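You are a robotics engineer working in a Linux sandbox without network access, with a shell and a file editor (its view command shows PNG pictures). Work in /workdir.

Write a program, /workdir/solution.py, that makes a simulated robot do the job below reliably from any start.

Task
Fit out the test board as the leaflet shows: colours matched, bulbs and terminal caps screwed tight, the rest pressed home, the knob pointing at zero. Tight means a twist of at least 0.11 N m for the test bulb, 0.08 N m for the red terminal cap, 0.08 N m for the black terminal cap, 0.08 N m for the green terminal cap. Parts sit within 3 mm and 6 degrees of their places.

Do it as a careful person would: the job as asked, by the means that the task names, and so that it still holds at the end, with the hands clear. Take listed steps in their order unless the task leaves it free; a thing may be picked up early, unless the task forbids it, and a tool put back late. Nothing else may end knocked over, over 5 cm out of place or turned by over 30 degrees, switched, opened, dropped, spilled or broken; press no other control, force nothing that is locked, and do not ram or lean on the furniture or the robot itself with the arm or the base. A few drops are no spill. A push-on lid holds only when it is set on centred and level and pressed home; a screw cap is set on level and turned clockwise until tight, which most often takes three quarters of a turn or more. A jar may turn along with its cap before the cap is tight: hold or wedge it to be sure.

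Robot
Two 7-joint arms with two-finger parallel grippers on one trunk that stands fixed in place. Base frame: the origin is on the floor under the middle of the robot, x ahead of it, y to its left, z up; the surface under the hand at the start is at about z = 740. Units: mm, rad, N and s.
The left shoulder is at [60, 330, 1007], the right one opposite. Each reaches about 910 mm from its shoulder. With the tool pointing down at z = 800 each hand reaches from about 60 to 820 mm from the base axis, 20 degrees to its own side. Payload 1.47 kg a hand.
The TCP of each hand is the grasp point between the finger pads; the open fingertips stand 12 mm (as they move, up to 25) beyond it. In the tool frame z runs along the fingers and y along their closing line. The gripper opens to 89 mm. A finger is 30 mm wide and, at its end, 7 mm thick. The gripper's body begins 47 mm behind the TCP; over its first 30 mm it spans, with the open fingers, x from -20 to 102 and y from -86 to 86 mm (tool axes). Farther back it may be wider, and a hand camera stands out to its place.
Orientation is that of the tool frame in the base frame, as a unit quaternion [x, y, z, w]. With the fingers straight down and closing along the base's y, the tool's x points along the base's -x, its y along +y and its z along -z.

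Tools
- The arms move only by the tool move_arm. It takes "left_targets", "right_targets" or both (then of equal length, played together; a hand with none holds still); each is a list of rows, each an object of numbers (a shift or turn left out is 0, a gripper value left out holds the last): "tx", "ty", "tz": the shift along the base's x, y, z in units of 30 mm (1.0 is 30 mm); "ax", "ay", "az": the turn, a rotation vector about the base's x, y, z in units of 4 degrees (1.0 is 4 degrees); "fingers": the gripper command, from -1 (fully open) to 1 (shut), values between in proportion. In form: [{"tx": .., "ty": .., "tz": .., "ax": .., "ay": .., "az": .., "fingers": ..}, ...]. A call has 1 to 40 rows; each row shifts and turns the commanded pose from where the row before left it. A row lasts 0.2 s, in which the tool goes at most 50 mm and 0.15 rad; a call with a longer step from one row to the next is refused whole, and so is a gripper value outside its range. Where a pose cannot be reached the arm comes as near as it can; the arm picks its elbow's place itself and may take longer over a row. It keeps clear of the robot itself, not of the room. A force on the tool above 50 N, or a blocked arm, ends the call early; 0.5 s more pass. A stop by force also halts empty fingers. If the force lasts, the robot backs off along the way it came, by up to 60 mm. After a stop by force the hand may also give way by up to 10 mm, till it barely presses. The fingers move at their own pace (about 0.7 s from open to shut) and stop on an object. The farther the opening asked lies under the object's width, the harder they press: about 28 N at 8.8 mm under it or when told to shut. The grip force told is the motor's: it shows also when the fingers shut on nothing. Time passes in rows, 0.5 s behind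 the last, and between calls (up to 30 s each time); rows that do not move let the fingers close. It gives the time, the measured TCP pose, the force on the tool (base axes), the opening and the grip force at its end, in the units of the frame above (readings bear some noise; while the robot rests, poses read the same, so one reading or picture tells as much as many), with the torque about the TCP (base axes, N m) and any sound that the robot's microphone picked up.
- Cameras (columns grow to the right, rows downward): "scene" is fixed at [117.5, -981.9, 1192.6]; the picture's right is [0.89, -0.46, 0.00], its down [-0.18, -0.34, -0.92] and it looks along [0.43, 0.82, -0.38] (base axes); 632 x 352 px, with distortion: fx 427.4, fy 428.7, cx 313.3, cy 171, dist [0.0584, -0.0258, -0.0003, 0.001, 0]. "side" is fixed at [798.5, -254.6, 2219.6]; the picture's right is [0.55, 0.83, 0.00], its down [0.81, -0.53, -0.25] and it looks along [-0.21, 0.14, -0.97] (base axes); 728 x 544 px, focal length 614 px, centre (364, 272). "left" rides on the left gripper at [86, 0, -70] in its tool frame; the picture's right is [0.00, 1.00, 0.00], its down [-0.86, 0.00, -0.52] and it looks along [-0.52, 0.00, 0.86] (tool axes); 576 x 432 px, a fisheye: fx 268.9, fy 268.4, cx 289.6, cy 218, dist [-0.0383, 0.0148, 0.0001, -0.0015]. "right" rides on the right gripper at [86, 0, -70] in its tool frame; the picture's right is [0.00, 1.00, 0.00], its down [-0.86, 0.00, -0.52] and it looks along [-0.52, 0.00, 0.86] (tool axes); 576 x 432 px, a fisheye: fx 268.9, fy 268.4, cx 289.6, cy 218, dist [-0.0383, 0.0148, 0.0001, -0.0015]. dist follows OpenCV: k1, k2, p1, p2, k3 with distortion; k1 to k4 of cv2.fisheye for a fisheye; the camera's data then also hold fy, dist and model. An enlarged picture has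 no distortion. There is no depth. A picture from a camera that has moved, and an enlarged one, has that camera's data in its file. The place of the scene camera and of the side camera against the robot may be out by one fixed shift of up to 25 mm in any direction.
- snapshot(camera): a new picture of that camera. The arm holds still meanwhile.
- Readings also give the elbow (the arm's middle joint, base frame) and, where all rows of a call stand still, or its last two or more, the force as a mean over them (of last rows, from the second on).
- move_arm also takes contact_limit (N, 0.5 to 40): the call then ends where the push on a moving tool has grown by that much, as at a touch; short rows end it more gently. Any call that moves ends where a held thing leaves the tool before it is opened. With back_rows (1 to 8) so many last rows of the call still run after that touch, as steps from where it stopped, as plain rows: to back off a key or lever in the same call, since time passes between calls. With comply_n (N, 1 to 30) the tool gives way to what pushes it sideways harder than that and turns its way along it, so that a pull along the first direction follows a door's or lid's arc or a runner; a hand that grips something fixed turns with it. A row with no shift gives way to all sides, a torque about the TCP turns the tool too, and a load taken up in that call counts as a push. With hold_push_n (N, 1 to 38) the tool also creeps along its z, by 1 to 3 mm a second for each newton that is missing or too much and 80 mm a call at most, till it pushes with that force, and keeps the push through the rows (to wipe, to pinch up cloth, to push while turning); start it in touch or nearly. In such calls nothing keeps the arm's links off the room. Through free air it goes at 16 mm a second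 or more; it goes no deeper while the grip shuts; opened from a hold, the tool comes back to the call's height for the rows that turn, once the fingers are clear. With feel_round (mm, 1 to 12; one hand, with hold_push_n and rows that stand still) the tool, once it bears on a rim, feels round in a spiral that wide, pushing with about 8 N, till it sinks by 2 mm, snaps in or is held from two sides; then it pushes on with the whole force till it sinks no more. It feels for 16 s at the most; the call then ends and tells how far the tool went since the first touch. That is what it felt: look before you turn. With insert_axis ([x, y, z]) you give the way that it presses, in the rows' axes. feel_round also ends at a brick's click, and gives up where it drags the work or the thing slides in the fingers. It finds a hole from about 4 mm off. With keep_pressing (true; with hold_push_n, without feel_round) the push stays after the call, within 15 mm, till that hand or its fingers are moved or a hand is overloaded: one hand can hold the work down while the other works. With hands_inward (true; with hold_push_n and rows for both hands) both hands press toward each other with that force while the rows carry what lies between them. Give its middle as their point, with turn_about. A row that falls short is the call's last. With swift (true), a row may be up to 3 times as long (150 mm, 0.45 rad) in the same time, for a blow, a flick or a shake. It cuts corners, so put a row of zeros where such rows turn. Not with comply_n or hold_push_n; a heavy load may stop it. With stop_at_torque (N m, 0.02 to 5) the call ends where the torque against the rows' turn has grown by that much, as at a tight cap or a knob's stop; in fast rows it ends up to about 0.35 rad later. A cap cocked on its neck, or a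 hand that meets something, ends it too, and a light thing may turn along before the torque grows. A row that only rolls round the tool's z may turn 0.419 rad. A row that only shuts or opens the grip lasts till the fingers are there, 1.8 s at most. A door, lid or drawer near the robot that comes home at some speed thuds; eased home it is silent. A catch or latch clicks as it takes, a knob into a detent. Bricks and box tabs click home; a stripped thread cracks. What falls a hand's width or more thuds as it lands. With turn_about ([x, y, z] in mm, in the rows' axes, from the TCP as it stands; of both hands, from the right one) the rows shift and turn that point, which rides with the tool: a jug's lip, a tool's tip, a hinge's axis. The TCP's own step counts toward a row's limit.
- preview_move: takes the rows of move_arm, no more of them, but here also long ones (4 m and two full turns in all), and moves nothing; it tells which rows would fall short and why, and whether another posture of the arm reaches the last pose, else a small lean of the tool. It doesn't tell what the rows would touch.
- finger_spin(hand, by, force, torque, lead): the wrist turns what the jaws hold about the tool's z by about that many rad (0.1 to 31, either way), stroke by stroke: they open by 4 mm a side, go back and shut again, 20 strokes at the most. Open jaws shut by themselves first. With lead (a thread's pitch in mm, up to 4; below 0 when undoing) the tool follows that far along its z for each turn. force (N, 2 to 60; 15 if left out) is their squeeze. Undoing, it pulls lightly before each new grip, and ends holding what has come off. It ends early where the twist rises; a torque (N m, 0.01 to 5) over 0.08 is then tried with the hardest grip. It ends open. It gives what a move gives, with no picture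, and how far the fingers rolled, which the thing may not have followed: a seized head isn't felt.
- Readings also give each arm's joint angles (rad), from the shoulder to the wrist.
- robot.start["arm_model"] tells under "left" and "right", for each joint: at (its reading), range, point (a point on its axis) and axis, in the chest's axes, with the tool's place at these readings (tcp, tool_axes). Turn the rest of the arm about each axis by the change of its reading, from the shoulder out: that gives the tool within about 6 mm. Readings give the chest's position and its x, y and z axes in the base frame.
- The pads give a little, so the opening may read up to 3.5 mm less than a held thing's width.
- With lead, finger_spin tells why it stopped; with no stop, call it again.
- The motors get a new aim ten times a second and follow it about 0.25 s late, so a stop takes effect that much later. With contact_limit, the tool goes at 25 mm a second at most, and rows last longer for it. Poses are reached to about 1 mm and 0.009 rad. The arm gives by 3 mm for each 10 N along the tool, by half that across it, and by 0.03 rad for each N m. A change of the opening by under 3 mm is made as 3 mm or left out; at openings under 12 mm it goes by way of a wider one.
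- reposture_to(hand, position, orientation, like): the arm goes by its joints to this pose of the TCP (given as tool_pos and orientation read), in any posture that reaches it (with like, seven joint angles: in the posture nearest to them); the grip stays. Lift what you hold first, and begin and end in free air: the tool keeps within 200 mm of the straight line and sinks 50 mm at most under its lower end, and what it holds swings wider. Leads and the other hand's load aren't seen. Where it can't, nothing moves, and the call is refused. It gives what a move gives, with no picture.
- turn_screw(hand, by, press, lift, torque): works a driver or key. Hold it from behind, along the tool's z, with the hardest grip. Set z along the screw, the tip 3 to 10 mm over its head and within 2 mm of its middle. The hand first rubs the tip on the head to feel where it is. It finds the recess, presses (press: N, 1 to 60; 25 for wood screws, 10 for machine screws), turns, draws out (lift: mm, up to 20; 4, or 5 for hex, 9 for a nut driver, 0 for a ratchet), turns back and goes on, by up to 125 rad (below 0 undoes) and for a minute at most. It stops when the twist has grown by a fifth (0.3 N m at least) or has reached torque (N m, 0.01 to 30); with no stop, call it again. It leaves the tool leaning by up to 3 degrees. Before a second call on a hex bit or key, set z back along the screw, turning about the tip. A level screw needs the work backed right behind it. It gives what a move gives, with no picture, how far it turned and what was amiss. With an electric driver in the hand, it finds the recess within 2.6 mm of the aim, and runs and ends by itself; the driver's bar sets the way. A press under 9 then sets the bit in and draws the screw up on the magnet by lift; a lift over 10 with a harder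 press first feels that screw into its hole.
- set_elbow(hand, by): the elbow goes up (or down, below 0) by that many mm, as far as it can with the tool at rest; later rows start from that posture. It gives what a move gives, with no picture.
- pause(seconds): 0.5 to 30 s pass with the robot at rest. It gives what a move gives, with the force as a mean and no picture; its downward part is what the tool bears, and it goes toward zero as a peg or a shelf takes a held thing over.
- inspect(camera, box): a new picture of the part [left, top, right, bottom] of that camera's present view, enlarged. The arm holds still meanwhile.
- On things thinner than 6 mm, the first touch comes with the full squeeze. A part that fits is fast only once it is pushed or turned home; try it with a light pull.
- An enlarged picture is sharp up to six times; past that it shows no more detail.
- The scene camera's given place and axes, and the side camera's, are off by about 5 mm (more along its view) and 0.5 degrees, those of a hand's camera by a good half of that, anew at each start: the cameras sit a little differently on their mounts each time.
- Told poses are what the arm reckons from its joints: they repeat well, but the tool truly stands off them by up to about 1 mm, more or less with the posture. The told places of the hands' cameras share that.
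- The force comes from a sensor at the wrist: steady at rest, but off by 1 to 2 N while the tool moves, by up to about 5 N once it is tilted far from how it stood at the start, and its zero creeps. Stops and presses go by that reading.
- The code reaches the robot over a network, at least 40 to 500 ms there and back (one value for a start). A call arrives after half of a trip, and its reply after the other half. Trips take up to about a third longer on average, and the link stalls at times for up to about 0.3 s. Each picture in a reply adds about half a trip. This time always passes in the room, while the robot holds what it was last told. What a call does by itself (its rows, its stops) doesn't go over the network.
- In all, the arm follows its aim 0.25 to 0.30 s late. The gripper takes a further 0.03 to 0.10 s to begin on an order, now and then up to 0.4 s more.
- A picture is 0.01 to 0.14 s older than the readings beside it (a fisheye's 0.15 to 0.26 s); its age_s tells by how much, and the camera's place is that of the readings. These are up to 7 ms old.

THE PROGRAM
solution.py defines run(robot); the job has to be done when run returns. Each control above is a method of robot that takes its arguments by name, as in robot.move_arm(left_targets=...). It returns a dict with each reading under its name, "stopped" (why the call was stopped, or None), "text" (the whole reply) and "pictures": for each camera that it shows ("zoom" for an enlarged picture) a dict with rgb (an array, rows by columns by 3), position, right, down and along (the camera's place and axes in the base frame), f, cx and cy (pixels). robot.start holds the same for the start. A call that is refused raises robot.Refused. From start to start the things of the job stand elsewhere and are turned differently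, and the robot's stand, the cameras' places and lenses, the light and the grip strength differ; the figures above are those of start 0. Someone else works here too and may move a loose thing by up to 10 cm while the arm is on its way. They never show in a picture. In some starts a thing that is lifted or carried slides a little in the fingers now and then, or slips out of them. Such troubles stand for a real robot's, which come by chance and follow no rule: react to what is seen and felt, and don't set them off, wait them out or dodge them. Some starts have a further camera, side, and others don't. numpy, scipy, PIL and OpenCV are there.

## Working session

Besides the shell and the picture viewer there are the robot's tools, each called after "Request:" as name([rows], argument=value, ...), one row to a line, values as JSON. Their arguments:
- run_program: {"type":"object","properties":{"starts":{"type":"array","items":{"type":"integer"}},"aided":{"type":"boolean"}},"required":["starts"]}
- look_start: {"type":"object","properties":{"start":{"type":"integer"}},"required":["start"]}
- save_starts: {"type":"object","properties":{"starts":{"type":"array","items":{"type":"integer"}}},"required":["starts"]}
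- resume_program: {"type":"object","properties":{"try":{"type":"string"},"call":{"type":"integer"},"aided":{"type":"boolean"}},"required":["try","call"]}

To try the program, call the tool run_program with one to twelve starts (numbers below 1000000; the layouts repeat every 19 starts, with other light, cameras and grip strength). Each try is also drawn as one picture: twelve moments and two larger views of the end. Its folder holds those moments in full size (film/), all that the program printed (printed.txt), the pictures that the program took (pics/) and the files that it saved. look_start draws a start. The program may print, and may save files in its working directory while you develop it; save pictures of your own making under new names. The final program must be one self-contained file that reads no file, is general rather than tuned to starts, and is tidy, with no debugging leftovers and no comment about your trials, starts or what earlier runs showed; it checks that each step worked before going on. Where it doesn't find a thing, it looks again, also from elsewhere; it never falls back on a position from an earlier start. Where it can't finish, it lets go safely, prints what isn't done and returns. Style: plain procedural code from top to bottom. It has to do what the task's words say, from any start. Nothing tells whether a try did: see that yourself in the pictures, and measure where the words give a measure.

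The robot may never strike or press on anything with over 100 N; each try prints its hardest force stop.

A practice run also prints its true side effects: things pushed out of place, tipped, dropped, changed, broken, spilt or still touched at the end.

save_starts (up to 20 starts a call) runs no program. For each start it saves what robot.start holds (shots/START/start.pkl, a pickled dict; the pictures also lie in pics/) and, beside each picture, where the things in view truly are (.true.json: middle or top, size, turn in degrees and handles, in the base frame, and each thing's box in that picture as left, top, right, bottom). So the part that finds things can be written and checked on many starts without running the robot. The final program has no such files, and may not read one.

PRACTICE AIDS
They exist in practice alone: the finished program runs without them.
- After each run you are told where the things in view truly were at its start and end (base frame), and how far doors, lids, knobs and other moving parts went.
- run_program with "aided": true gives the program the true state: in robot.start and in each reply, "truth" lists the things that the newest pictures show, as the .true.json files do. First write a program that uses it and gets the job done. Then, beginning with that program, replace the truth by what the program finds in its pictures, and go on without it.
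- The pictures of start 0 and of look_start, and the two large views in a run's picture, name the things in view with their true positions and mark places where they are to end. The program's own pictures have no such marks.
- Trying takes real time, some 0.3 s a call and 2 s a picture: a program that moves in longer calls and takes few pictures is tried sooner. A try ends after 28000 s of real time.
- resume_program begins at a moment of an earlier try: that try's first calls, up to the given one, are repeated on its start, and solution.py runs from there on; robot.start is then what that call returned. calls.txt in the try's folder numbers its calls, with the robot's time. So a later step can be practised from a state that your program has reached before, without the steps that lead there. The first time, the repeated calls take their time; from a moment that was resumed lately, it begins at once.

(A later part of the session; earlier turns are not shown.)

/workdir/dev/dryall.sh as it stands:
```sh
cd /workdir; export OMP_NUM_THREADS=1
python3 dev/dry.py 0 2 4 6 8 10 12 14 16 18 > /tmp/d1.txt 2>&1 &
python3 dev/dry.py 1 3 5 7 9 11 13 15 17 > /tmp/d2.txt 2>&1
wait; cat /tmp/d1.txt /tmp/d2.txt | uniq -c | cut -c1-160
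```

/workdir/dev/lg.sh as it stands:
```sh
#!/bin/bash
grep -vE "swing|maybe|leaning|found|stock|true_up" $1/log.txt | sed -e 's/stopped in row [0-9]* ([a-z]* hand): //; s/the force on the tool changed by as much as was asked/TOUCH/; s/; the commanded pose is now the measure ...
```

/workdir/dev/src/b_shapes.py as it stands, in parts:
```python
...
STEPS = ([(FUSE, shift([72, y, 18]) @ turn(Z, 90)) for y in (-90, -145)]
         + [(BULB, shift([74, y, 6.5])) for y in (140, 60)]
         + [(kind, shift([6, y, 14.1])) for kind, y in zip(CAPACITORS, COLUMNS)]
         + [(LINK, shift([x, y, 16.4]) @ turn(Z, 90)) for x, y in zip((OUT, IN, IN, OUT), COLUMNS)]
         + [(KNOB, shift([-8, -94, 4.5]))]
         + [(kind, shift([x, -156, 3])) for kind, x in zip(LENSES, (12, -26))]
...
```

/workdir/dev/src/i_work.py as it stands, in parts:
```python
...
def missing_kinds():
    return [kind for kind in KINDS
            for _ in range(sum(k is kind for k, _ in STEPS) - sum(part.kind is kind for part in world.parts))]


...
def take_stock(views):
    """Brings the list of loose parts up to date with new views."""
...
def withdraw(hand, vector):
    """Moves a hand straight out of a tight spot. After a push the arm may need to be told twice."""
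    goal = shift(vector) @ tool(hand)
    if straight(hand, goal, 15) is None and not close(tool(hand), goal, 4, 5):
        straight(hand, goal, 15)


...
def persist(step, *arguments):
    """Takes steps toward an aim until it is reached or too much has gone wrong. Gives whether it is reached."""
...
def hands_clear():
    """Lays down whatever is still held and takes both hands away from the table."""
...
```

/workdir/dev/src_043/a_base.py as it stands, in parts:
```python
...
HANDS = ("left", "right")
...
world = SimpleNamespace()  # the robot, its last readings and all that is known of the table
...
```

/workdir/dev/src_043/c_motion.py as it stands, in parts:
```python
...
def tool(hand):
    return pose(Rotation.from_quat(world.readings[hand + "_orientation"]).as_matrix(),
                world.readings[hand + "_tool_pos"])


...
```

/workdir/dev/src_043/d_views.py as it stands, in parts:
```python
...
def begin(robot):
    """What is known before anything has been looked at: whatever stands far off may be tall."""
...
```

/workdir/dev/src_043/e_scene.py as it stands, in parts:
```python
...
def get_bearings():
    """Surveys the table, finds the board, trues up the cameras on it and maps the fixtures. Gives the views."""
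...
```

View /workdir/pics/a.png

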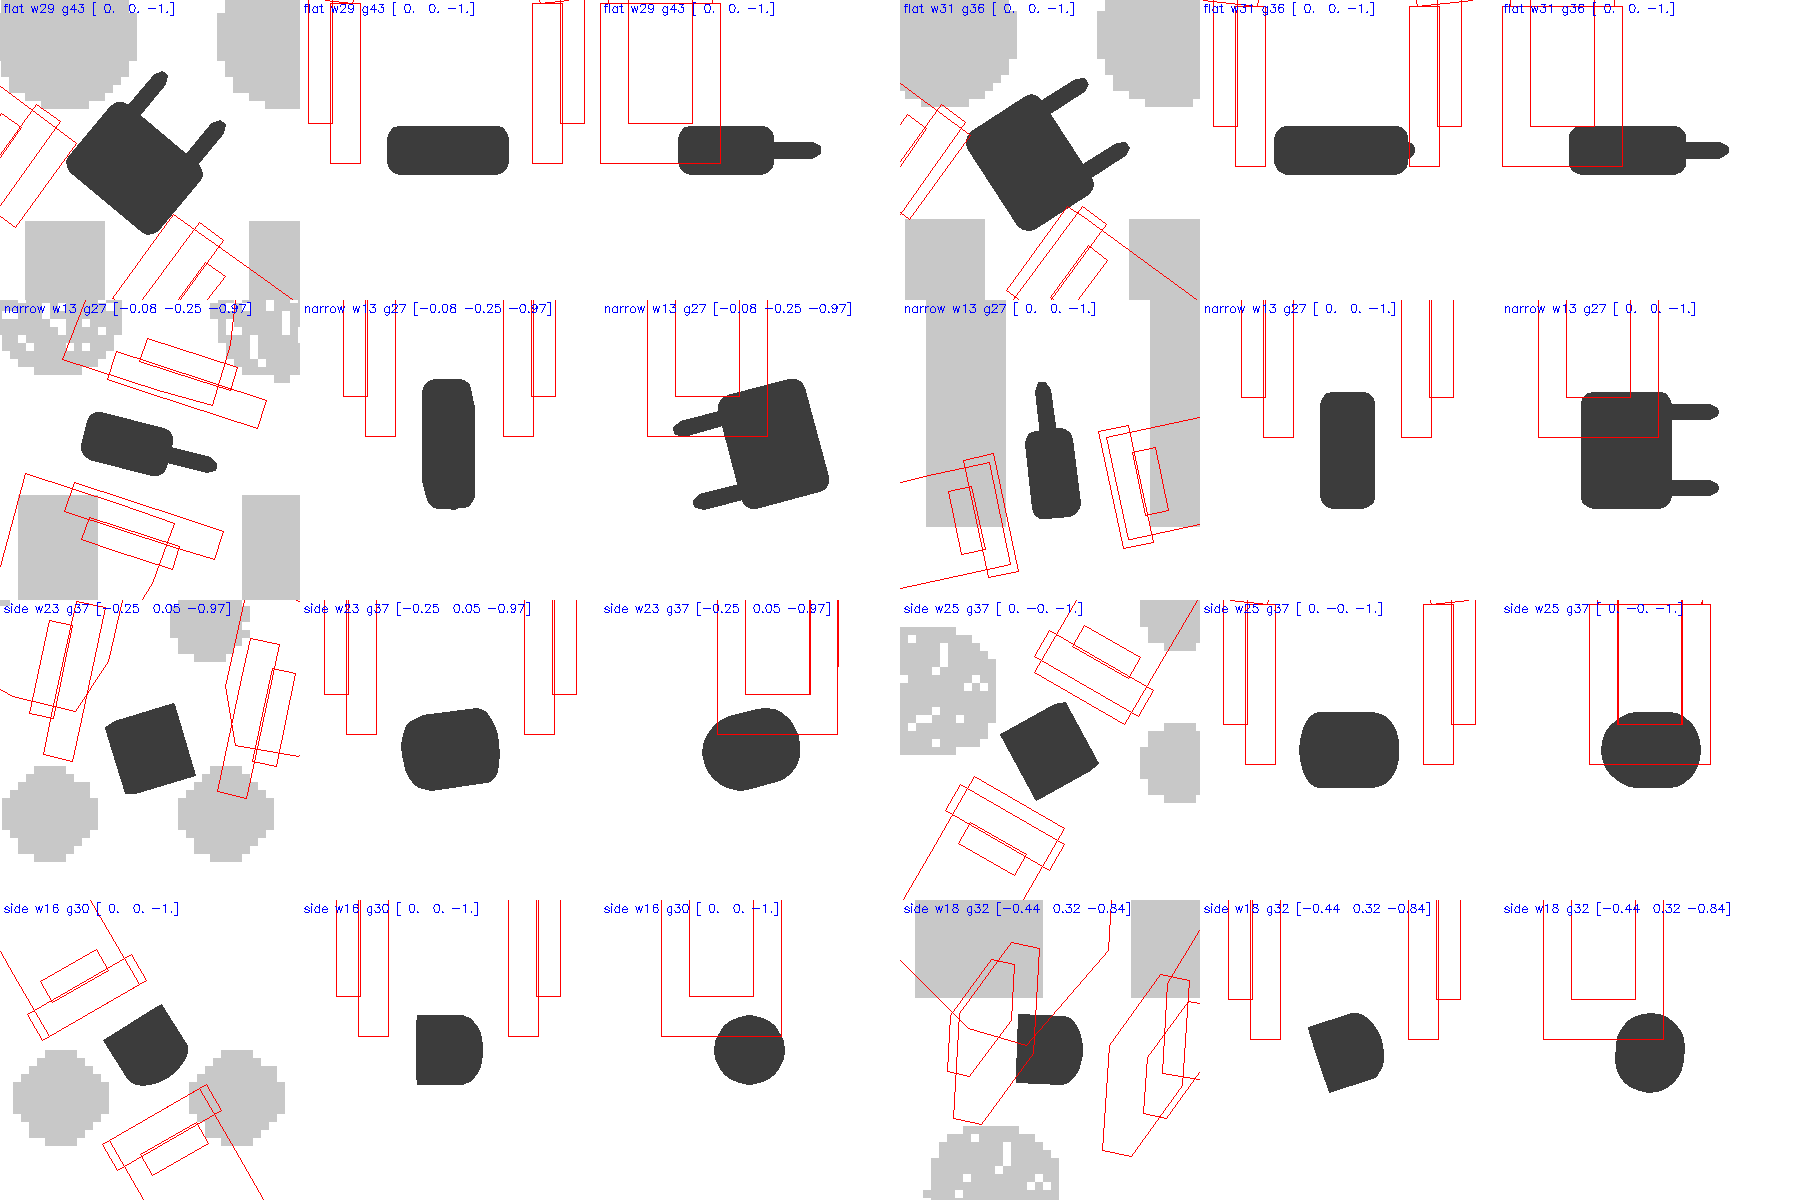

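```bash
cd /workdir; cat dev/e9.py; echo ----; cat dev/dbg.py; echo ----; cat dev/build.py; cat dev/raw.py; sed -n '575,625p' runs/043_start315/calls.txt | cut -c1-150; bash dev/lg.sh runs/043_start315 | grep -vE "pins|bore|examine|cl5" | sed -n '1,400p' | grep -nE "PICK|SETBACK|SET |PUT|PASS" | sed -n '20,50p' | cut -c1-160
```

```text
def run(robot):
    print(robot.start["text"])
    world.robot, world.readings, world.sounds = robot, robot.start, []
    hand = min(HANDS, key=lambda h: tool(h)[2, 3])
    goal = tool(hand).copy(); goal[2, 3] = 870.5
    for k in range(3):
        approach(hand, goal, -Z, limit=4, slowly=29)
        print(k, tool(hand)[:3, 3], force_on(hand), world.readings["stopped"])
----


import pickle, traceback, time, os
np.set_printoptions(precision=2, suppress=True, linewidth=200)
DBG = SimpleNamespace(file=None, views=[], calls=0, events=[])


def log(*words):
    if DBG.file is None:
        DBG.file = open("log.txt" if os.path.basename(os.getcwd()) != "workdir" else "/tmp/log.txt", "w", buffering=1)
    t = getattr(world, "readings", {}).get("time", 0)
    print(f"[{DBG.calls} {t:.0f}]", *[f"{w:.2f}" if isinstance(w, float) else w for w in words], file=DBG.file)


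def record(name, arguments, reply):
    DBG.calls += 1
    extra = " | ".join(l for l in reply["text"].split("\n") if not l.startswith(("left_", "right_", "chest", "time", "left joints", "right joints", "stops so far")))
    if name != "inspect" and (extra.strip() or name not in ("move_arm", "reposture_to") or len(arguments) > 1 and name == "move_arm"):
        hand = arguments.get("hand") or ("left" if "left_targets" in arguments else "right")
        log("   >", name, hand, {k: v for k, v in arguments.items() if "targets" not in k and k not in ("hand", "like", "position", "orientation", "insert_axis")}, tool(hand)[:3, 3], "F", reply.get(hand + "_ft_force"),
            "w", opening(hand), extra.replace("; the commanded pose now lies on the row's line, as far along as the tool got", "")[:260])


def record_view(view):
    view.call = DBG.calls
    view.number = len(DBG.views)
    DBG.views.append(SimpleNamespace(**{k: v for k, v in vars(view).items() if k != "rgb"}))


plain_photo = photo


def photo(*arguments):
    view = plain_photo(*arguments)
    record_view(view)
    return view


def event(name, **data):
    with open("events.pkl" if os.path.basename(os.getcwd()) != "workdir" else "/tmp/events.pkl", "ab") as f:
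        pickle.dump(dict(name=name, call=DBG.calls, **data), f)


job = run


def run(robot):
    try:
        job(robot)
    except Exception:
        log(traceback.format_exc())
        print(traceback.format_exc()[-600:])
    pickle.dump(dict(views=DBG.views, mount=world.mount, mount_error=world.mount_error), open("views.pkl", "wb"))
    print("cpu", round(time.process_time()))
----
import sys,glob,re
final='final' in sys.argv
s=''.join(open(f).read() for f in sorted(glob.glob('/workdir/dev/src/*.py')))
if final: s=''.join(l for l in s.splitlines(True) if '#DBG' not in l)
else:
    for a in sys.argv[1:]: s+='\n\n'+open(a).read()
    s+=open('/workdir/dev/dbg.py').read()
open('/workdir/solution.py','w').write(s)
compile(s,'solution.py','exec'); print(len(s.splitlines()),'lines')
"""rebuild the world from a run of the final build (no debug files)"""
import sys; sys.path.insert(0,'/workdir/dev')
from data import *
from fake import Fake
S.event=lambda *a,**k:None
def rawview(run,call,hand=None,width=89):
    j=json.load(open(f'{run}/pics/{call:03d}_zoom.json')); told=S.camera_pose(j)
    if hand is None:
        def c(h):
            q=S.posture(h,told@S.inverse(W.mount[h])); return 99 if q is None else S.strain(q)+abs(q[6])
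        hand=min(S.HANDS,key=c)
    return S.SimpleNamespace(hand=hand,rgb=cv2.imread(f'{run}/pics/{call:03d}_zoom.png')[:,:,::-1].copy(),f=j['f'],told=told,centre=np.array([j['cx'],j['cy']]),
        hands={hand:(told@S.inverse(W.mount[hand]),width),S.OTHER[hand]:(S.REST[S.OTHER[hand]],89)},number=call)
def rawscene(run):
    n=int(run.split('start')[1]); robot=Fake(n%19); S.begin(robot)
    calls=sorted(int(f.split('/')[-1].split('_')[0]) for f in glob.glob(run+'/pics/*_zoom.png'))
    V=[rawview(run,c,h) for c,h in zip(calls,['left']*12+['right']*16+['left']*4)]
    S.balance_colours(V[:24]); S.find_board(V[:24]); S.map_fixtures(V[:24]); print('true_up',S.true_up(V)); S.map_fixtures(V[:24])
    for h in S.HANDS: S.rest(h)
    return V
def seated(count):
    W.steps=list(S.STEPS[count:]); return [S.SimpleNamespace(kind=k,pose=W.board@s,fit=1,grip={},done=True,setbacks=0) for k,s in S.STEPS[:count]]
575 1158.9 s move_arm
576 1160.9 s move_arm
577 1163.7 s reposture_to
578 1165.1 s move_arm
579 1168.0 s reposture_to
580 1168.0 s inspect
581 1168.1 s inspect
582 1173.4 s move_arm
583 1174.5 s move_arm
584 1175.5 s move_arm
585 1177.5 s move_arm
586 1177.5 s inspect
587 1177.6 s inspect
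588 1180.3 s reposture_to
589 1182.7 s reposture_to
590 1184.4 s move_arm
591 1186.7 s reposture_to
592 1186.8 s inspect
593 1188.6 s move_arm
594 1188.7 s inspect
595 1190.4 s move_arm
596 1190.4 s inspect
597 1195.4 s reposture_to
598 1195.5 s inspect
599 1198.5 s reposture_to
600 1198.5 s inspect
601 1201.0 s reposture_to
602 1201.0 s inspect
603 1205.2 s move_arm
604 1207.8 s reposture_to
605 1207.9 s inspect
606 1212.4 s move_arm
607 1213.6 s move_arm
608 1215.6 s move_arm
609 1215.7 s inspect
610 1218.6 s move_arm
611 1218.6 s inspect
612 1222.9 s move_arm
613 1223.9 s move_arm
614 1225.7 s move_arm
615 1228.7 s reposture_to
616 1230.9 s reposture_to
617 1232.9 s reposture_to
618 1232.9 s inspect
619 1237.4 s move_arm
620 1239.0 s move_arm
621 1241.0 s move_arm
622 1242.5 s reposture_to
623 1244.2 s move_arm
624 1246.1 s reposture_to
625 1246.2 s inspect
101:[254 541] PICK bulb right side [406. 122. 759.84] cost 10.20 z [-0. -0.19 -0.98] w 26.00 44.00
103:[261 558] PASS bulb right side
106:[272 576] SET bulb left [648.28 55.14 778.44] cost 0.02
122:[293 681] PICK black capacitor left side [755.35 336.3 752.55] cost 8.32 z [ 0. 0. -1.] w 25.00 43.00
124:[299 695] PASS black capacitor left side
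127:[311 714] SET black capacitor right [580.52 143.33 786.04] cost 1.05
146:[334 749] PICK yellow capacitor left side [502.84 451.67 753.95] cost 7.78 z [-0. 0. -1.] w 27.00 45.00
148:[339 760] PASS yellow capacitor left side
151:[352 783] SET yellow capacitor right [580.37 87.33 786.04] cost 0.39
172:[377 820] PICK blue capacitor left side [418.25 510.16 755.02] cost 13.07 z [ 0.01 0. -1. ] w 30.00 48.00
174:[382 832] PASS blue capacitor left side
177:[394 855] SET blue capacitor right [580.21 31.33 786.04] cost 0.19
198:[419 892] PICK red capacitor left side [567.97 479.38 756.12] cost 7.61 z [ 0. -0. -1.] w 32.00 50.00
200:[424 902] PASS red capacitor left side
203:[436 922] SET red capacitor right [580.05 -24.67 786.04] cost 0.21
223:[460 957] PICK link right side [426.29 205.64 746.04] cost 11.87 z [ 0. -0. -1.] w 29.00 41.00
225:[466 970] PASS link right side
228:[477 986] SET link left [497.02 143.56 788.34] cost 0.24
248:[499 1021] PICK link left carry [761.36 139.26 745.96] cost 27.68 z [ 0.21 0.02 -0.98] w 29.00 47.00
251:[508 1036] PUT link left [408.5 140.33 745.94] z [ 0.1 0.18 -0.98]
254:[515 1050] PICK link right side [406. 136. 745.94] cost 8.75 z [-0. -0. -1.] w 29.00 47.00
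256:[522 1067] PASS link right side
259:[533 1085] SET link left [515.87 87.51 788.34] cost 0.22
281:[557 1121] PICK link left carry [366.92 408.48 746.21] cost 29.20 z [-0. -0. -1.] w 29.00 47.00
284:[564 1134] PUT link left [408.5 182.33 745.94] z [-0. 0. -1.]
287:[569 1145] PICK link right side [406. 178. 745.94] cost 8.74 z [-0. -0. -1.] w 29.00 47.00
289:[576 1161] PASS link right side
292:[587 1178] SET link left [515.71 31.51 788.34] cost 0.20
294:[589 1183] SETBACK the left hand was stopped on its way 
295:[589 1183] SETBACK the link slipped out of the fingers 
296:[602 1201] PICK link left carry [415.14 418.08 746.11] cost 31.57 z [ 0. 0. -1.] w 34.00 52.00
```

```bash
cd /workdir; time bash dev/dryall.sh
```

```text
      1 0 calls 316 time 797 cpu 25 []
      1 2 calls 347 time 880 cpu 58 []
      1 4 calls 351 time 896 cpu 32 []
      1 6 calls 308 time 783 cpu 47 []
      1 8 calls 335 time 864 cpu 33 []
      1 10 calls 344 time 875 cpu 81 []
      1 Setback: the link had to be dragged free
      1 12 calls 370 time 956 cpu 40 []
     30 Setback: the black capacitor did not come free
      1 14 calls 914 time 2021 cpu 51 ['black capacitor']
      1 16 calls 313 time 794 cpu 23 []
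      1 Setback: the link had to be dragged free
      1 18 calls 368 time 945 cpu 58 []
      1 1 calls 351 time 892 cpu 34 []
      1 3 calls 311 time 794 cpu 26 []
      1 5 calls 335 time 862 cpu 34 []
      1 7 calls 335 time 864 cpu 32 []
      1 Setback: the link had to be dragged free
      1 9 calls 349 time 886 cpu 38 []
      1 11 calls 362 time 941 cpu 88 []
      1 13 calls 305 time 769 cpu 26 []
      1 15 calls 340 time 861 cpu 86 []
      2 Setback: the link had to be dragged free
      1 17 calls 350 time 896 cpu 40 []
real	7m30.738s
user	13m28.815s
sys	0m5.790s
```

```bash
cd /workdir; for i in 5 6 7 8; do echo "--- e$i"; head -30 dev/e$i.py; done; cat dev/src/d_views.py; sed -n '150,233p' dev/src/e_scene.py
```

```text
--- e5
def run(robot):
    begin(robot)
    take_stock(get_bearings())
    rng = np.random.default_rng(int(abs(world.board[0, 3] * 1000)))
    order = [KNOB, *LENSES, *CAPS] + [KINDS[k] for k in rng.permutation(7)]
    for kind in order:
        try:
            if not loose_parts(kind):
                continue
            grasp = choose_grasp(kind)
            if grasp is None or grasp.use == "drag":
                continue
            pick_up(grasp)
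            hand, part = grasp.hand, grasp.part
            on_board = rng.random() < (0.4 if part.kind.small else 0.75)
            for _ in range(30):
                if on_board:
                    spot = apply(world.board, [rng.uniform(-80, 80), rng.uniform(-160, 160), 0])
                else:
                    spot = np.r_[rng.uniform(420, 700), rng.uniform(-450, 450), world.table]
                    if heights(40)[cells(spot)] > world.table + 41 or not footprint(world.table_top + 0)[cells(spot * [1, 1.25, 1])]:
                        continue
                place = frame(spot - SHOULDER[hand], -Z, spot + rng.uniform(85, 120) * Z) @ turn(heading(rng.uniform(0, 360)), rng.uniform(10, 65))
                q = posture(hand, place)
                if q is not None and fits(hand, place, q, outline(hand), ROOMY):
                    break
            travel(hand, place)
            world.sounds = []
            set_fingers(hand, 80)
            forget(part)
--- e6
# recovery test: each part is dropped once on purpose, soon after it is lifted
_pick_up = pick_up
DROPPED = set()
RNG = np.random.default_rng(5)


def pick_up(grasp, stuck=False):
    _pick_up(grasp, stuck)
    hand, name = grasp.hand, grasp.part.kind.name
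    if name not in DROPPED:
        DROPPED.add(name)
        for _ in range(30):
            spot = np.r_[RNG.uniform(400, 680), RNG.uniform(-420, 420), world.table]
            if heights(50)[cells(spot)] > world.table + 51 or not footprint(world.table_top + 0)[cells(spot * [1, 1.25, 1])]:
                continue
            place = frame(spot - SHOULDER[hand], -Z, spot + RNG.uniform(70, 95) * Z) @ turn(heading(RNG.uniform(0, 360)), RNG.uniform(15, 55))
            q = posture(hand, place)
            if q is not None and fits(hand, place, q, outline(hand), ROOMY):
                travel(hand, place)
                break
        set_fingers(hand, 80)
        log("DROP", name, tool(hand)[:3, 3])
        lose(grasp.part, tool(hand)[:3, 3], "was dropped on purpose")


_run = run
_begin = begin


def begin(robot):
--- e7

def show(tag):
    r = world.readings
    call("inspect", camera="right", box=[150, 214, 240, 304])
    print(tag[:20], r["time"], "L", tool("left")[:3, 3], "F", r["left_ft_force"], "R", tool("right")[2, 3])


def run(robot):
    world.robot, world.readings, world.sounds = robot, robot.start, []
    world.mount = world.mount_error = None
    hand = "left"
    place = tool(hand)
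    nudge("right", -5 * Z - 2 * X - 2 * Y)
    set_fingers(hand, 0)
    nudge(hand, 9 * Z + 3 * X + 8 * X)
    for k in range(18):
        way = -1 if k % 2 == 0 else 1
        s = nudge(hand, 16 * way * X - 0.3 * 16 * way * Z, *np.outer([1, 0, 0, -1, -1, 0, 0, 1] * 3, 10 * place[:3, 1]))
        show("push %d" % way)
        if s or force_on("left")[2] > -2:
            break
        nudge(hand, np.clip(0.6 * (14 + force_on("left")[2]), -2, 3) * Z)
--- e8

def run(robot):
    begin(robot)
    take_stock(get_bearings())
    world.survey_due = bool(missing_kinds())
    persist(make_safe)
    hands_clear()
    map_fixtures(survey())


# ---------------------------------------------------------------- pictures

def camera_pose(picture):
    return frame(picture["right"], picture["along"], picture["position"])


def photo(hand, target, radius):
    """An enlarged picture from a hand's camera of what lies within a radius round a point."""
    lens = world.robot.start["pictures"][hand]
    x, y, z = apply(inverse(tool(hand) @ world.mount[hand] @ world.mount_error[hand]), target)
    off_axis = np.arctan2(np.hypot(x, y), z)
    pixel = [lens["cx"], lens["cy"]] + lens["f"] * off_axis * (1 + lens["dist"][0] * off_axis ** 2) * unit([x, y])
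    half = np.clip(lens["f"] * np.arctan2(radius, np.linalg.norm([x, y, z])), 40, 150)
    pixel = np.clip(pixel, half, np.array(lens["rgb"].shape[1::-1]) - half)
    picture = call("inspect", camera=hand, box=[int(v) for v in np.r_[pixel - half, pixel + half]])["pictures"]["zoom"]
    return SimpleNamespace(hand=hand, rgb=picture["rgb"], f=picture["f"], told=camera_pose(picture),
                           centre=np.array([picture["cx"], picture["cy"]]),
                           hands={h: (tool(h), max(round(opening(h)), 0)) for h in HANDS})


def eye(view):
    return view.told @ world.mount_error[view.hand]


def project(view, points):
    local = apply(inverse(eye(view)), points)
    return view.f * local[..., :2] / np.maximum(local[..., 2:], 1.0) + view.centre


def viewpoint(hand, target, direction, distance, outward, pitch):
    """The tool pose whose camera looks at a target along a direction, pitched off the tool's z."""
    place = frame(outward, direction) @ turn(Y, pitch)
    return shift(target - distance * unit(direction) - apply(place, world.mount[hand][:3, 3])) @ place


def look(target, radius, distance, direction=-Z, hands=HANDS, yaw=0):
    """Moves a camera to look at a point, as nearly along the direction as it can, and takes a picture."""
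    choices = []
    for hand, tilt, side, spin, pitch in product(hands, (0, 14, 28, 42), range(0, 360, 45), (0, -50, 50), (14, 26, 2)):
        if tilt or not side:
            along = -Z * np.cos(np.radians(tilt)) + heading(side) * np.sin(np.radians(tilt))
            outward = apply(turn(Z, yaw + spin), target - SHOULDER[hand]) * [1, 1, 0]
            cost = (np.degrees(np.arccos(np.clip(along @ unit(direction), -1, 1))) + abs(spin) / 4 + abs(pitch - 14) / 4
                    + np.linalg.norm(target - tool(hand)[:3, 3]) / 100)
            choices.append((cost, hand, along, outward, pitch))
    tried = 0
    for _, hand, along, outward, pitch in sorted(choices, key=lambda choice: choice[0]):
        place = viewpoint(hand, target, along, distance, outward, pitch)
        q = posture(hand, place)
        if q is not None and fits(hand, place, q, outline(hand, OPEN), ROOMY) and tried < 4:
            tried += 1
            with suppress(Setback):
                travel(hand, place, OPEN)
                return photo(hand, target, radius)
            log("look failed", target)  #DBG
    return None


def survey():
    """Pictures of the whole table from above, each place from two sides; each survey from other spots."""
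    views, aside = [], 45 * heading(135 * world.surveys) * bool(world.surveys)
    world.surveys += 1
    for hand in HANDS:
        rest(OTHER[hand])
        for column, y in enumerate((80, 240, 400, 560)):
            for x in (320, 550, 780)[::1 if column % 2 == 0 else -1]:
                views.append(look(aside + [x, SIDE[hand] * y, world.table], 180, 370, hands=[hand]))
    return [view for view in views if view is not None]


def begin(robot):
    """What is known before anything has been looked at: whatever stands far off may be tall."""
    world.robot, world.readings, world.sounds = robot, robot.start, []
    world.steps, world.parts, world.held = list(STEPS), [], dict.fromkeys(HANDS)
    world.to_look_at, world.failed_grasps, world.not_done = [], [], []
    world.surveys, world.survey_due = 0, False
    world.mount = {h: inverse(tool(h)) @ camera_pose(robot.start["pictures"][h]) for h in HANDS}
    world.mount_error = {h: np.eye(4) for h in HANDS}
    world.cast = dict.fromkeys(HANDS, (0.0, 0.0))
    world.table = 740.0
    x = MAP_CORNER[0] + CELL * np.arange(MAP_SHAPE[0])
    profile = np.interp(x, [560, 720, 860, 862], [100, 280, 280, 900])
    world.fixtures = np.tile(world.table + profile[:, None], (1, MAP_SHAPE[1])).astype(np.float32)
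    redraw()

        fit = least_squares(misfit, np.r_[values[:16], np.zeros(3 * len(seen))], loss="soft_l1", max_nfev=30)
        values, error = fit.x, np.median(np.abs(misfit(fit.x)))
        log("true_up", len(seen), sum(len(s[1]) for s in seen), error, world.board[:3, 3], values[3:16], np.abs(values[16:]).max())  #DBG
    world.table = world.board[2, 3] - BOARD_HEIGHT
    return error < 1.5


# ---------------------------------------------------------------- the other fixtures

RACK_HEIGHT = 16.0
LEAFLET_HEIGHT = 275.0
LEAFLET_SLOPE = 2.2


def prism(corners, low, high):
    return np.array([(x, y, z) for x, y in corners for z in (low, high)])


def find_leaflet(views, on_table):
    """The ends of the leaflet's foot: the straight near edge of the large white patch, left end last."""
    white = colour_mosaic(views, "white", world.table, np.maximum) > 0
    bare = colour_mosaic(views, "table", world.table, np.maximum) > 0
    x = MAP_CORNER[0] + CELL * np.arange(MAP_SHAPE[0])[:, None]
    found = patches(opened(white & ~bare & on_table & (x > world.board[0, 3] + 120), 5), 15000)
    if not found:
        return None
    front = np.array([(found[0][found[0][:, 1] == y, 0].min(), y) for y in np.unique(found[0][:, 1])])
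    lines = [np.polyfit(*front[[k, k + 40]].T[::-1], 1) for k in range(0, len(front) - 40, 3)]
    on_line = max((np.abs(np.polyval(line, front[:, 1]) - front[:, 0]) < 3 for line in lines), key=np.sum)
    line = np.polyfit(*front[on_line].T[::-1], 1)
    return np.array([[np.polyval(line, y), y, world.table] for y in front[on_line, 1][[0, -1]]])


def map_fixtures(views):
    """Finds the table's edges, the racks and the leaflet, and draws them and the board into the map of heights."""
    table = patches(opened(colour_mosaic(views, "table", world.table) > 0.3, 5), 3000)
    (near, right), (far, left) = np.percentile(np.vstack(table), [0.02, 99.98], axis=0)
    world.table_top = box((near, far), (right, left), (world.table,))
    on_table = footprint(world.table_top)
    world.clutter = [(colour, apply(world.board, body)) for colour, body in BOARD_BODIES]
    rim = footprint(apply(world.board, box((-121, 121), (-191, 191), (0,))))
    wood = ~opened(colour_mosaic(views, "wood", world.table + RACK_HEIGHT - 1) < 0.4, 5)
    world.racks = []
    ground = np.moveaxis(np.indices(MAP_SHAPE), 0, -1) * CELL + MAP_CORNER
    fixtures = np.where(ground[..., 0] > far - 10, world.table + 900, world.table)
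    foot = find_leaflet(views, on_table)
    if foot is not None:
        along, width = unit(foot[1] - foot[0]), np.linalg.norm(foot[1] - foot[0])
        leaflet = frame(np.cross(along, Z), Z, foot[0])
        back, across = np.moveaxis((ground - foot[0, :2]) @ leaflet[:2, :2], -1, 0)
        covered = (back > -2) & (across > -4) & (across < width + 4)
        rise = np.clip(LEAFLET_SLOPE * (back + 4), 0, LEAFLET_HEIGHT)
        fixtures = np.maximum(fixtures, world.table + covered * rise)
        sheet = [(-2, 0), (LEAFLET_HEIGHT / LEAFLET_SLOPE, LEAFLET_HEIGHT), (230, LEAFLET_HEIGHT), (230, 0)]
        world.clutter.append(("white", apply(leaflet, [(x, y, z) for x, z in sheet for y in (-4, width + 4)])))
        wood &= ~covered
    for patch in patches(opened(wood & on_table & ~rim, 15), 4000):
        world.racks.append(prism(cv2.boxPoints(cv2.minAreaRect(patch)), world.table, world.table + RACK_HEIGHT))
    for body in [apply(world.board, body) for _, body in BOARD_BODIES] + world.racks:
        fixtures = np.maximum(fixtures, footprint(body) * body[:, 2].max())
    world.fixtures = np.float32(fixtures)
    log("table", near, far, right, left, "leaflet", None if foot is None else foot[:, :2].ravel(), "racks", [np.r_[r.mean(0)[:2], np.ptp(r, axis=0)[:2]] for r in world.racks])  #DBG
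    redraw()


def get_bearings():
    """Surveys the table, finds the board, trues up the cameras on it and maps the fixtures. Gives the views."""
    views = survey()
    balance_colours(views)
    find_board(views)
    map_fixtures(views)
    close_ups = []
    for distance in (200, 250):
        holes = apply(world.board, HOLES.mean(0))
        for hand in HANDS[::-1]:
            outward = unit((holes - SHOULDER[hand]) * [1, 1, 0])
            for yaw, lean in ((-110, 0 * Z), (-40, 0.5 * np.cross(outward, Z)), (0, 0.5 * outward), (110, 0 * Z)):
                close_ups.append(look(holes, 105, distance, lean - Z, [hand], yaw))
            rest(hand)
        if true_up(views + [view for view in close_ups if view is not None]):
            map_fixtures(views)
            return views
    raise Setback("the board was not found")
```

```bash
cd /workdir; cat > dev/e10.py <<'E'
COUNT, UNTIL = 10, 12


def run(robot):
    shots = {h: robot.snapshot(camera=h) for h in HANDS}
    robot.start.update(shots["right"])
    robot.start["pictures"] = {h: shots[h]["pictures"][h] for h in HANDS}
    begin(robot)
    for hand in HANDS:
        if tool(hand)[2, 3] < 950:
            withdraw(hand, 100 * Z)
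    views = get_bearings()
    world.parts = [SimpleNamespace(kind=k, pose=world.board @ s, fit=1, grip={}, done=True, setbacks=0) for k, s in STEPS[:COUNT]]
    world.steps = STEPS[COUNT:]
    take_stock(views)
    world.survey_due = bool(missing_kinds())
    for _ in range(UNTIL - COUNT):
        if not persist(advance, world.steps[0][0]):
            world.not_done.append(world.steps[0][0].name)
        world.steps.pop(0)
    hands_clear()
    print(world.not_done)
E
python3 dev/build.py dev/e10.py
```

```text
2469 lines
```

Request:
resume_program(try="043_start315", call=591)

```text
start 315: the program ran to its end; ended at 2178 s after 644 calls; force stops 0; side effects: none; picture: runs/044_start315/film.png
truly, at the start (base frame, mm): test bulb middle [684.0, 473.0, 759.0], turned -114.0 degrees; test bulb middle [633.0, 231.0, 758.0], turned -149.0 degrees; fuse carrier middle [760.0, -61.0, 752.0], turned 63.0 degrees; fuse carrier middle [471.0, -407.0, 752.0], turned 51.0 degrees; black capacitor middle [756.0, 337.0, 752.0], turned -100.0 degrees; shorting link middle [426.0, 205.0, 746.0], turned 15.0 degrees; yellow capacitor middle [503.0, 452.0, 753.0], turned -53.0 degrees; shorting link middle [367.0, 408.0, 746.0], turned -130.0 degrees; blue capacitor middle [418.0, 509.0, 755.0], turned 32.0 degrees; shorting link middle [762.0, 139.0, 746.0], turned 5.0 degrees; red capacitor middle [568.0, 480.0, 756.0], turned -89.0 degrees; shorting link middle [415.0, 418.0, 746.0], turned 43.0 degrees; regulator knob middle [574.0, -328.0, 749.0], turned -78.0 degrees; orange lens middle [672.0, -454.0, 748.0], turned -162.0 degrees; green lens middle [765.0, -129.0, 748.0], turned 153.0 degrees; red terminal cap middle [491.0, -271.0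, 749.0], turned -47.0 degrees
truly, at the end (base frame, mm): test bulb middle [649.0, 135.0, 816.0], turned -96.0 degrees; test bulb middle [649.0, 55.0, 816.0], turned -13.0 degrees; fuse carrier middle [647.0, -150.0, 797.0], turned 90.0 degrees; fuse carrier middle [647.0, -95.0, 796.0], turned 90.0 degrees; black capacitor middle [581.0, 143.0, 805.0], turned 90.0 degrees; shorting link middle [497.0, 143.0, 793.0], turned -90.0 degrees; yellow capacitor middle [581.0, 87.0, 807.0], turned 90.0 degrees; shorting link middle [410.0, 12.0, 754.0], turned -133.0 degrees; blue capacitor middle [581.0, 31.0, 808.0], turned 90.0 degrees; shorting link middle [516.0, 87.0, 793.0], turned -90.0 degrees; red capacitor middle [605.0, 8.0, 788.0], turned 143.0 degrees; shorting link middle [516.0, 31.0, 793.0], turned -90.0 degrees; regulator knob middle [574.0, -328.0, 749.0], turned -78.0 degrees; orange lens middle [672.0, -454.0, 748.0], turned -162.0 degrees; green lens middle [765.0, -129.0, 748.0], turned 153.0 degrees; red terminal cap middle [491.0, -271.0, 749.0], turned -47.0 degrees
Setback: the link slipped out of the fingers
Setback: the link had to be left to find its own rest
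Setback: the link had to be left to find its own rest
Setback: the link had to be left to find its own rest
Setback: the link had to be left to find its own rest
Setback: the link had to be left to find its own rest
Setback: the link had to be left to find its own rest
Setback: the link had to be left to find its own rest
Setback: the link had to be left to find its own rest
Setback: the link had to be left to find its own rest
Setback: the link had to be left to find its own rest
Setback: the link had to be left to find its own rest
Setback: the link had to be left to find its own rest
Setback: the link had to be left to find its own rest
Setback: the link had to be left to find its own rest
Setback: the link had to be left to find its own rest
Setback: the link had to be left to find its own rest
['link']
cpu 105
```

```bash
cd /workdir; bash dev/lg.sh runs/044_start315 | grep -vE "pins|bore|examine|cl5" | cut -c1-200 | head -150
```

```text
[50 1247] table 344.00 1048.00 -606.00 594.00 leaflet [ 814.06 -262. 832.52 154. ] racks [array([564., 332., 280., 160.]), array([ 659., -334., 74., 120.])]
[59 1264] > reposture_to right {} [594.5 28. 898.1] F [-0.3, 0.3, -1.2] w 88.80 heard: pop
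[71 1283] table 344.00 1044.00 -602.00 594.00 leaflet [ 810.25 -262. 829.1 152. ] racks [array([565., 331., 282., 162.]), array([ 655., -333., 74., 122.])]
[120 1366] table 344.00 1012.00 -602.00 594.00 leaflet [ 809.36 -262. 827.79 154. ] racks [array([565., 331., 282., 162.]), array([ 656., -333., 76., 122.])]
[120 1366] PICK link left rough [549.01 12.76 788.81] cost 23.89 z [-0. 0. -1.] w 14.78 28.78
[123 1380] hover link fit 0.64 0.79 moved [-0.65 -1.24 -0.03] [ 0.01 0.07 -0.93]
[126 1388] left {} [537.3 31.8 875.3] F [1.2, 0.6, -0.6] w 0.00 the held thing left the tool
[126 1388] SETBACK the link slipped out of the fingers 
[133 1395] PICK link left carry [542.01 7.44 787.45] cost 141.13 z [ 0.02 -0.01 -1. ] w 12.00 17.00
[137 1408] hover link fit 0.59 1.01 moved [-0.91 -1.01 -0.12] [ 0.1 -0.01 -2.24]
[141 1416] grip link left 1 fit 0.84 foot moved [-0.07 0. -0.69] turned [ 0. -1.17 -0. ] 
[141 1416] PUT link left [402.33 13.39 754.82] z [ 0.18 0.19 -0.97]
[144 1422] grip link left 1 fit 0.93 foot moved [-0.31 0. -0.48] turned [ 0. -1.62 -0. ] 
[145 1426] left {cl4} [398.9 10.9 772.8] F [1.1, 0.2, -0.1] w 12.00 TOUCH
[147 1429] SETBACK the link had to be left to find its own rest 
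[154 1436] PICK link left carry [414.99 418.25 746.36] cost 31.55 z [ 0. -0. -1.] w 34.00 52.00
[157 1442] hover link fit 1.20 1.44 moved [-0.85 0.15 -0.07] [ 0.04 -0.08 -0.17]
[161 1450] grip link left 1 fit 1.26 foot moved [-0.05 0. 1.33] turned [-0. -1.18 -0. ] 
[161 1450] PUT link left [408.5 182.33 746.04] z [-0. -0. -1.]
[163 1454] grip link left 1 fit 1.30 foot moved [-0.03 0. 0.74] turned [-0. -0.69 -0. ] 
[164 1458] left {cl4} [407.4 177.3 766.7] F [1.0, 0.5, 0.1] w 34.10 TOUCH
[166 1461] PICK link right side [406. 178. 746.04] cost 8.74 z [-0. -0. -1.] w 29.00 47.00
[171 1470] hover link fit 1.20 1.52 moved [ 1.15 -0.57 -0.08] [ 0.06 -0.1 0.49]
[174 1478] PASS link right side
[179 1484] grip link right 2 fit 0.95 foot moved [ 0.07 0.06 -1.45] turned [ 0.06 2.97 -0.09] 
[185 1494] grip link left 2 fit 1.14 foot moved [ 0.6 -0.09 0.39] turned [0.02 0.6 0.04] 
[185 1494] SET link left [515.84 31.44 788.44] cost 0.20
[188 1499] grip link left 1 fit 0.95 foot moved [-1.27 0. 1.42] turned [-0. -1.46 0. ] 
[189 1502] over [-0.16 0.94 14.78]
[190 1503] sink 2.50 [ 0.24 0.14 15.28] F [0.1 0.3 0. ] []
[191 1504] sink 2.50 [-0.16 -0.46 11.58] F [-0.2 -0.3 -0.1] []
[192 1506] sink 2.50 [-0.46 -0.36 10.08] F [ 0.3 -2.3 0.1] []
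[193 1507] sink 2.50 [ 0.34 -0.26 7.08] F [ 0.3 -2.6 0.3] []
[194 1508] sink 2.50 [ 0.04 -0.36 5.18] F [ 0.1 -2.4 0.5] []
[195 1509] sink 2.50 [ 0.14 -0.46 4.78] F [-0.9 -1.4 4.7] []
[196 1510] sink 4.00 [-0.26 -0.26 4.68] F [-0.1 -2.5 9.4] []
[197 1512] sink 3.91 [-0.36 -0.36 4.68] F [-0.8 -1.1 13.9] []
[198 1513] eased [-0.16 -0.56 4.88] F [-0.5 -0.9 0.4] []
[199 1513] grip link left 1 fit 0.80 foot moved [-1.74 0. 0.76] turned [-0. -2.83 0. ] 
[199 1513] sits 2.38 (np.float64(0.848402465405955), np.float64(0.5110702196961994))
[203 1521] left {cl4} [516.2 30.6 835.5] F [1.5, 0.0, -0.1] w 0.00 TOUCH
[203 1521] touch at 0.31 []
[204 1522] sink 4.00 [0. 0. 4.21] F [-0.3 0.3 5.3] []
[205 1523] sink 4.00 [-0.2 0. 4.11] F [-0.6 0.7 11. ] []
[206 1524] sink 4.00 [-0.3 0.2 4.01] F [-1. 0.2 16. ] []
[207 1526] sink 4.00 [-0.3 0. 3.91] F [-2.1 1.6 21.9] []
[208 1527] left {} [515.2 30.8 834. ] F [0.6, 0.0, 25.0] w 0.00 heard: snap
[208 1527] sink 4.00 [-1. 0.2 2.81] F [-0.9 0. 25.1] ['snap']
[209 1528] eased [-1.9 0.8 3.01] F [0.2 0. 0.1] ['snap']
[212 1531] seated link 1.48 [-0. 0.04 -0.34] [0.26 0.02 0.07]
[212 1531] PICK link left carry [409.32 13.89 754.41] cost 119.63 z [ 0.01 0.01 -1. ] w 12.00 30.00
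[215 1535] hover link fit 0.92 1.50 moved [-0.66 -0.3 0. ] [-0.01 0.01 -0.48]
[219 1543] grip link left 1 fit 0.66 foot moved [-0.29 0. -1.43] turned [ 0. -1.44 0. ] 
[219 1543] PUT link left [402.33 13.39 754.82] z [ 0.18 0.19 -0.97]
[221 1545] grip link left 1 fit 0.58 foot moved [-0.31 0. -0.64] turned [ 0. -2. 0.] 
[222 1550] left {cl4} [407.5 1.8 772.1] F [1.1, -0.4, 0.0] w 12.00 TOUCH
[224 1552] SETBACK the link had to be left to find its own rest 
[231 1560] PICK link left carry [409.02 13.09 755.78] cost 119.54 z [ 0. 0.01 -1. ] w 12.00 30.00
[234 1566] hover link fit 0.89 1.50 moved [-0.29 -0.44 -0.21] [ 0.16 0.16 -0.46]
[238 1574] grip link left 1 fit 0.58 foot moved [-0.24 0. -0.15] turned [-0. -2.5 -0. ] 
[238 1574] PUT link left [402.33 13.39 754.82] z [ 0.18 0.19 -0.97]
[240 1576] grip link left 1 fit 0.61 foot moved [-0.28 0. -0.07] turned [-0. -1.58 -0. ] 
[241 1580] left {cl4} [407.5 3.2 772.1] F [1.4, -0.3, 0.0] w 12.00 TOUCH
[243 1583] SETBACK the link had to be left to find its own rest 
[250 1590] PICK link left carry [409.42 14.09 755.41] cost 119.50 z [ 0. 0. -1.] w 12.00 30.00
[253 1596] hover link fit 0.88 1.51 moved [-0.74 -0.28 -0.13] [ 0.06 0.08 -0.5 ]
[257 1604] grip link left 1 fit 0.65 foot moved [-0.37 0. 0.07] turned [-0. -1.85 -0. ] 
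[257 1604] PUT link left [402.33 13.39 754.82] z [ 0.18 0.19 -0.97]
[259 1606] grip link left 1 fit 0.51 foot moved [-0.38 0. -0.38] turned [-0. -2.86 -0. ] 
[260 1610] left {cl4} [407.1 2.7 773.2] F [1.2, 0.0, 0.0] w 12.00 TOUCH
[262 1613] SETBACK the link had to be left to find its own rest 
[269 1620] PICK link left carry [409.48 13.69 755.43] cost 119.54 z [-0.01 -0. -1. ] w 12.00 30.00
[272 1626] hover link fit 0.87 1.46 moved [-0.79 -0.5 -0.12] [ 0.17 0.07 -0.39]
[276 1634] grip link left 1 fit 0.64 foot moved [-0.14 0. -0.87] turned [-0. -2.14 -0. ] 
[276 1634] PUT link left [402.33 13.39 754.82] z [ 0.18 0.19 -0.97]
[278 1636] grip link left 1 fit 0.61 foot moved [-0.32 -0. -0.31] turned [-0. -1.87 -0. ] 
[279 1641] left {cl4} [407.8 2.8 772.1] F [1.2, 0.1, -0.1] w 12.00 TOUCH
[281 1643] SETBACK the link had to be left to find its own rest 
[338 1715] table 344.00 1044.00 -602.00 594.00 leaflet [ 809.32 -260. 828.04 154. ] racks [array([565., 331., 282., 162.]), array([ 656., -334., 76., 120.])]
[338 1715] PICK link left carry [409.48 13.89 755.54] cost 119.64 z [-0.01 0.01 -1. ] w 12.00 30.00
[341 1722] hover link fit 0.91 1.43 moved [ 0.21 -0.54 -0.18] [0.13 0.04 0.14]
[345 1731] grip link left 1 fit 0.63 foot moved [-0.23 -0. -0.13] turned [-0. -1.43 0. ] 
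[345 1731] PUT link left [402.33 13.39 754.82] z [ 0.18 0.19 -0.97]
[347 1733] grip link left 1 fit 0.57 foot moved [-0.22 0. -0.21] turned [-0. -1.32 0. ] 
[348 1737] left {cl4} [406.2 4.1 771.3] F [1.2, 0.2, -0.1] w 12.00 TOUCH
[350 1740] SETBACK the link had to be left to find its own rest 
[357 1748] PICK link left carry [408.53 13.58 755.13] cost 119.59 z [-0.01 -0. -1. ] w 12.00 30.00
[360 1754] hover link fit 0.91 1.48 moved [-0.38 -0.15 -0.23] [ 0.14 0.2 -0.01]
[364 1761] grip link left 1 fit 0.67 foot moved [ 0.17 0. -0.59] turned [ 0. -2.58 -0. ] 
[364 1761] PUT link left [402.33 13.39 754.82] z [ 0.18 0.19 -0.97]
[366 1763] grip link left 1 fit 0.60 foot moved [-0.3 0. -0.66] turned [ 0. -2.31 -0. ] 
[367 1767] left {cl4} [407.1 2.6 774.9] F [1.9, 0.2, 0.2] w 12.00 TOUCH
[369 1770] SETBACK the link had to be left to find its own rest 
[376 1777] PICK link left carry [410.24 13.21 754.86] cost 119.62 z [-0. -0.01 -1. ] w 12.00 30.00
[379 1783] hover link fit 0.91 1.49 moved [-0.68 0.32 -0.09] [0.11 0.02 0.3 ]
[383 1791] grip link left 1 fit 0.65 foot moved [-0.3 0. -0.64] turned [ 0. -1.7 0. ] 
[383 1791] PUT link left [402.33 13.39 754.82] z [ 0.18 0.19 -0.97]
[385 1793] grip link left 1 fit 0.60 foot moved [-0.38 -0. -1.03] turned [ 0. -2.58 0. ] 
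[386 1797] left {cl4} [407.2 3.1 771.8] F [1.7, -0.1, 0.1] w 12.00 TOUCH
[388 1800] SETBACK the link had to be left to find its own rest 
[395 1807] PICK link left carry [410.04 13.52 755.91] cost 119.58 z [-0. 0.01 -1. ] w 12.00 30.00
[398 1813] hover link fit 0.89 1.46 moved [-0.44 -0.89 -0.22] [ 0.3 0.31 -0.2 ]
[402 1820] grip link left 1 fit 0.63 foot moved [-0.25 0. 0.12] turned [-0. -1.19 -0. ] 
[402 1820] PUT link left [402.33 13.39 754.82] z [ 0.18 0.19 -0.97]
[404 1822] grip link left 1 fit 0.61 foot moved [-0.44 0. -0.58] turned [-0. -2.69 -0. ] 
[405 1827] left {cl4} [407.8 2.4 771.9] F [1.6, 0.0, 0.1] w 12.00 TOUCH
[407 1830] SETBACK the link had to be left to find its own rest 
[464 1902] table 344.00 1046.00 -602.00 594.00 leaflet [ 811.75 -262. 825.43 130. ] racks [array([565., 331., 282., 162.]), array([ 656., -333., 76., 122.])]
[464 1902] PICK link left carry [408.62 14.15 754.18] cost 119.72 z [-0.01 -0.01 -1. ] w 12.00 30.00
[467 1908] hover link fit 0.92 1.51 moved [-1.41 -0.8 -0.07] [ 0.1 -0.01 -0.3 ]
[471 1916] grip link left 1 fit 0.62 foot moved [-0.2 0. -0.98] turned [-0. -1.54 0. ] 
[471 1916] PUT link left [402.33 13.39 754.82] z [ 0.18 0.19 -0.97]
[473 1918] grip link left 1 fit 0.53 foot moved [-0.17 0. -0.78] turned [-0. -1.59 0. ] 
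[474 1922] left {cl4} [408. 2.9 772.3] F [1.6, -0.2, -0.5] w 12.00 TOUCH
[476 1925] SETBACK the link had to be left to find its own rest 
[483 1933] PICK link left carry [410.17 13.64 755.12] cost 119.47 z [-0. -0. -1.] w 12.00 30.00
[486 1939] hover link fit 0.95 1.52 moved [-0.88 -0.16 -0.25] [ 0.17 0.03 -0.42]
[490 1947] grip link left 1 fit 0.64 foot moved [-0.22 0. -0.09] turned [ 0. -2.3 0. ] 
[490 1947] PUT link left [402.33 13.39 754.82] z [ 0.18 0.19 -0.97]
[492 1949] grip link left 1 fit 0.54 foot moved [-0.1 0. 0.04] turned [ 0. -1.41 0. ] 
[493 1953] left {cl4} [407.2 2.6 772.3] F [1.8, -0.1, -0.4] w 12.00 TOUCH
[495 1956] SETBACK the link had to be left to find its own rest 
[502 1963] PICK link left carry [408.79 13.52 754.64] cost 119.83 z [-0.01 -0.01 -1. ] w 12.00 30.00
[505 1969] hover link fit 0.89 1.47 moved [-0.88 0.05 -0.24] [ 0.02 -0.12 -0.07]
[509 1977] grip link left 1 fit 0.64 foot moved [-0.25 0. -0.27] turned [-0. -1.31 -0. ] 
[509 1977] PUT link left [402.33 13.39 754.82] z [ 0.18 0.19 -0.97]
[511 1979] grip link left 1 fit 0.59 foot moved [-0.1 0. -0.94] turned [-0. -1.4 -0. ] 
[512 1983] left {cl4} [407.7 1.8 772.3] F [2.0, -0.3, -0.6] w 12.00 TOUCH
[514 1986] SETBACK the link had to be left to find its own rest 
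[521 1993] PICK link left carry [409.93 12.6 755.82] cost 119.59 z [-0.01 -0. -1. ] w 12.00 30.00
[524 1999] hover link fit 0.87 1.44 moved [-0.73 -0.56 -0.17] [ 0.3 0.21 -0.38]
[528 2007] grip link left 1 fit 0.63 foot moved [-0.25 0. 0.4 ] turned [ 0. -1.64 0. ] 
[528 2007] PUT link left [402.33 13.39 754.82] z [ 0.18 0.19 -0.97]
[530 2009] grip link left 1 fit 0.58 foot moved [-0.29 0. 0.21] turned [ 0. -1.76 0. ] 
[531 2013] left {cl4} [406.7 3.2 772.1] F [1.6, 0.2, -0.9] w 12.00 TOUCH
[533 2016] SETBACK the link had to be left to find its own rest 
[590 2088] table 344.00 998.00 -602.00 594.00 leaflet [ 809.34 -262. 828.13 154. ] racks [array([565., 331., 282., 162.]), array([ 656., -333., 76., 122.])]
[590 2088] PICK link left carry [409.12 13.68 755.09] cost 119.54 z [-0.01 0. -1. ] w 12.00 30.00
[593 2094] hover link fit 0.92 1.55 moved [-0.86 -0.71 -0.18] [ 0.03 -0.04 -0.11]
[597 2102] grip link left 1 fit 0.65 foot moved [-0.36 0. -1.12] turned [-0. -2.34 -0. ] 
[597 2102] PUT link left [402.33 13.39 754.82] z [ 0.18 0.19 -0.97]
[599 2104] grip link left 1 fit 0.61 foot moved [-0.23 0. -0.85] turned [-0. -1.74 -0. ] 
[600 2108] left {cl4} [407.7 2.9 772. ] F [1.4, -0.3, -0.2] w 12.00 TOUCH
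[602 2111] SETBACK the link had to be left to find its own rest 
[609 2119] PICK link left carry [409.06 13.75 754.33] cost 119.64 z [-0.01 -0.01 -1. ] w 12.00 30.00
[612 2125] hover link fit 0.92 1.50 moved [-0.89 -0.16 -0. ] [ 0.05 -0. -0.35]
[616 2133] grip link left 1 fit 0.58 foot moved [-0.24 -0. -0.22] turned [-0. -1.01 -0. ] 
[616 2133] PUT link left [402.33 13.39 754.82] z [ 0.18 0.19 -0.97]
[618 2135] grip link left 1 fit 0.51 foot moved [-0.1 0. -0.84] turned [-0. -1.66 -0. ] 
[619 2139] left {cl4} [407.8 1.8 771.9] F [1.2, 0.1, -0.5] w 12.00 TOUCH
```

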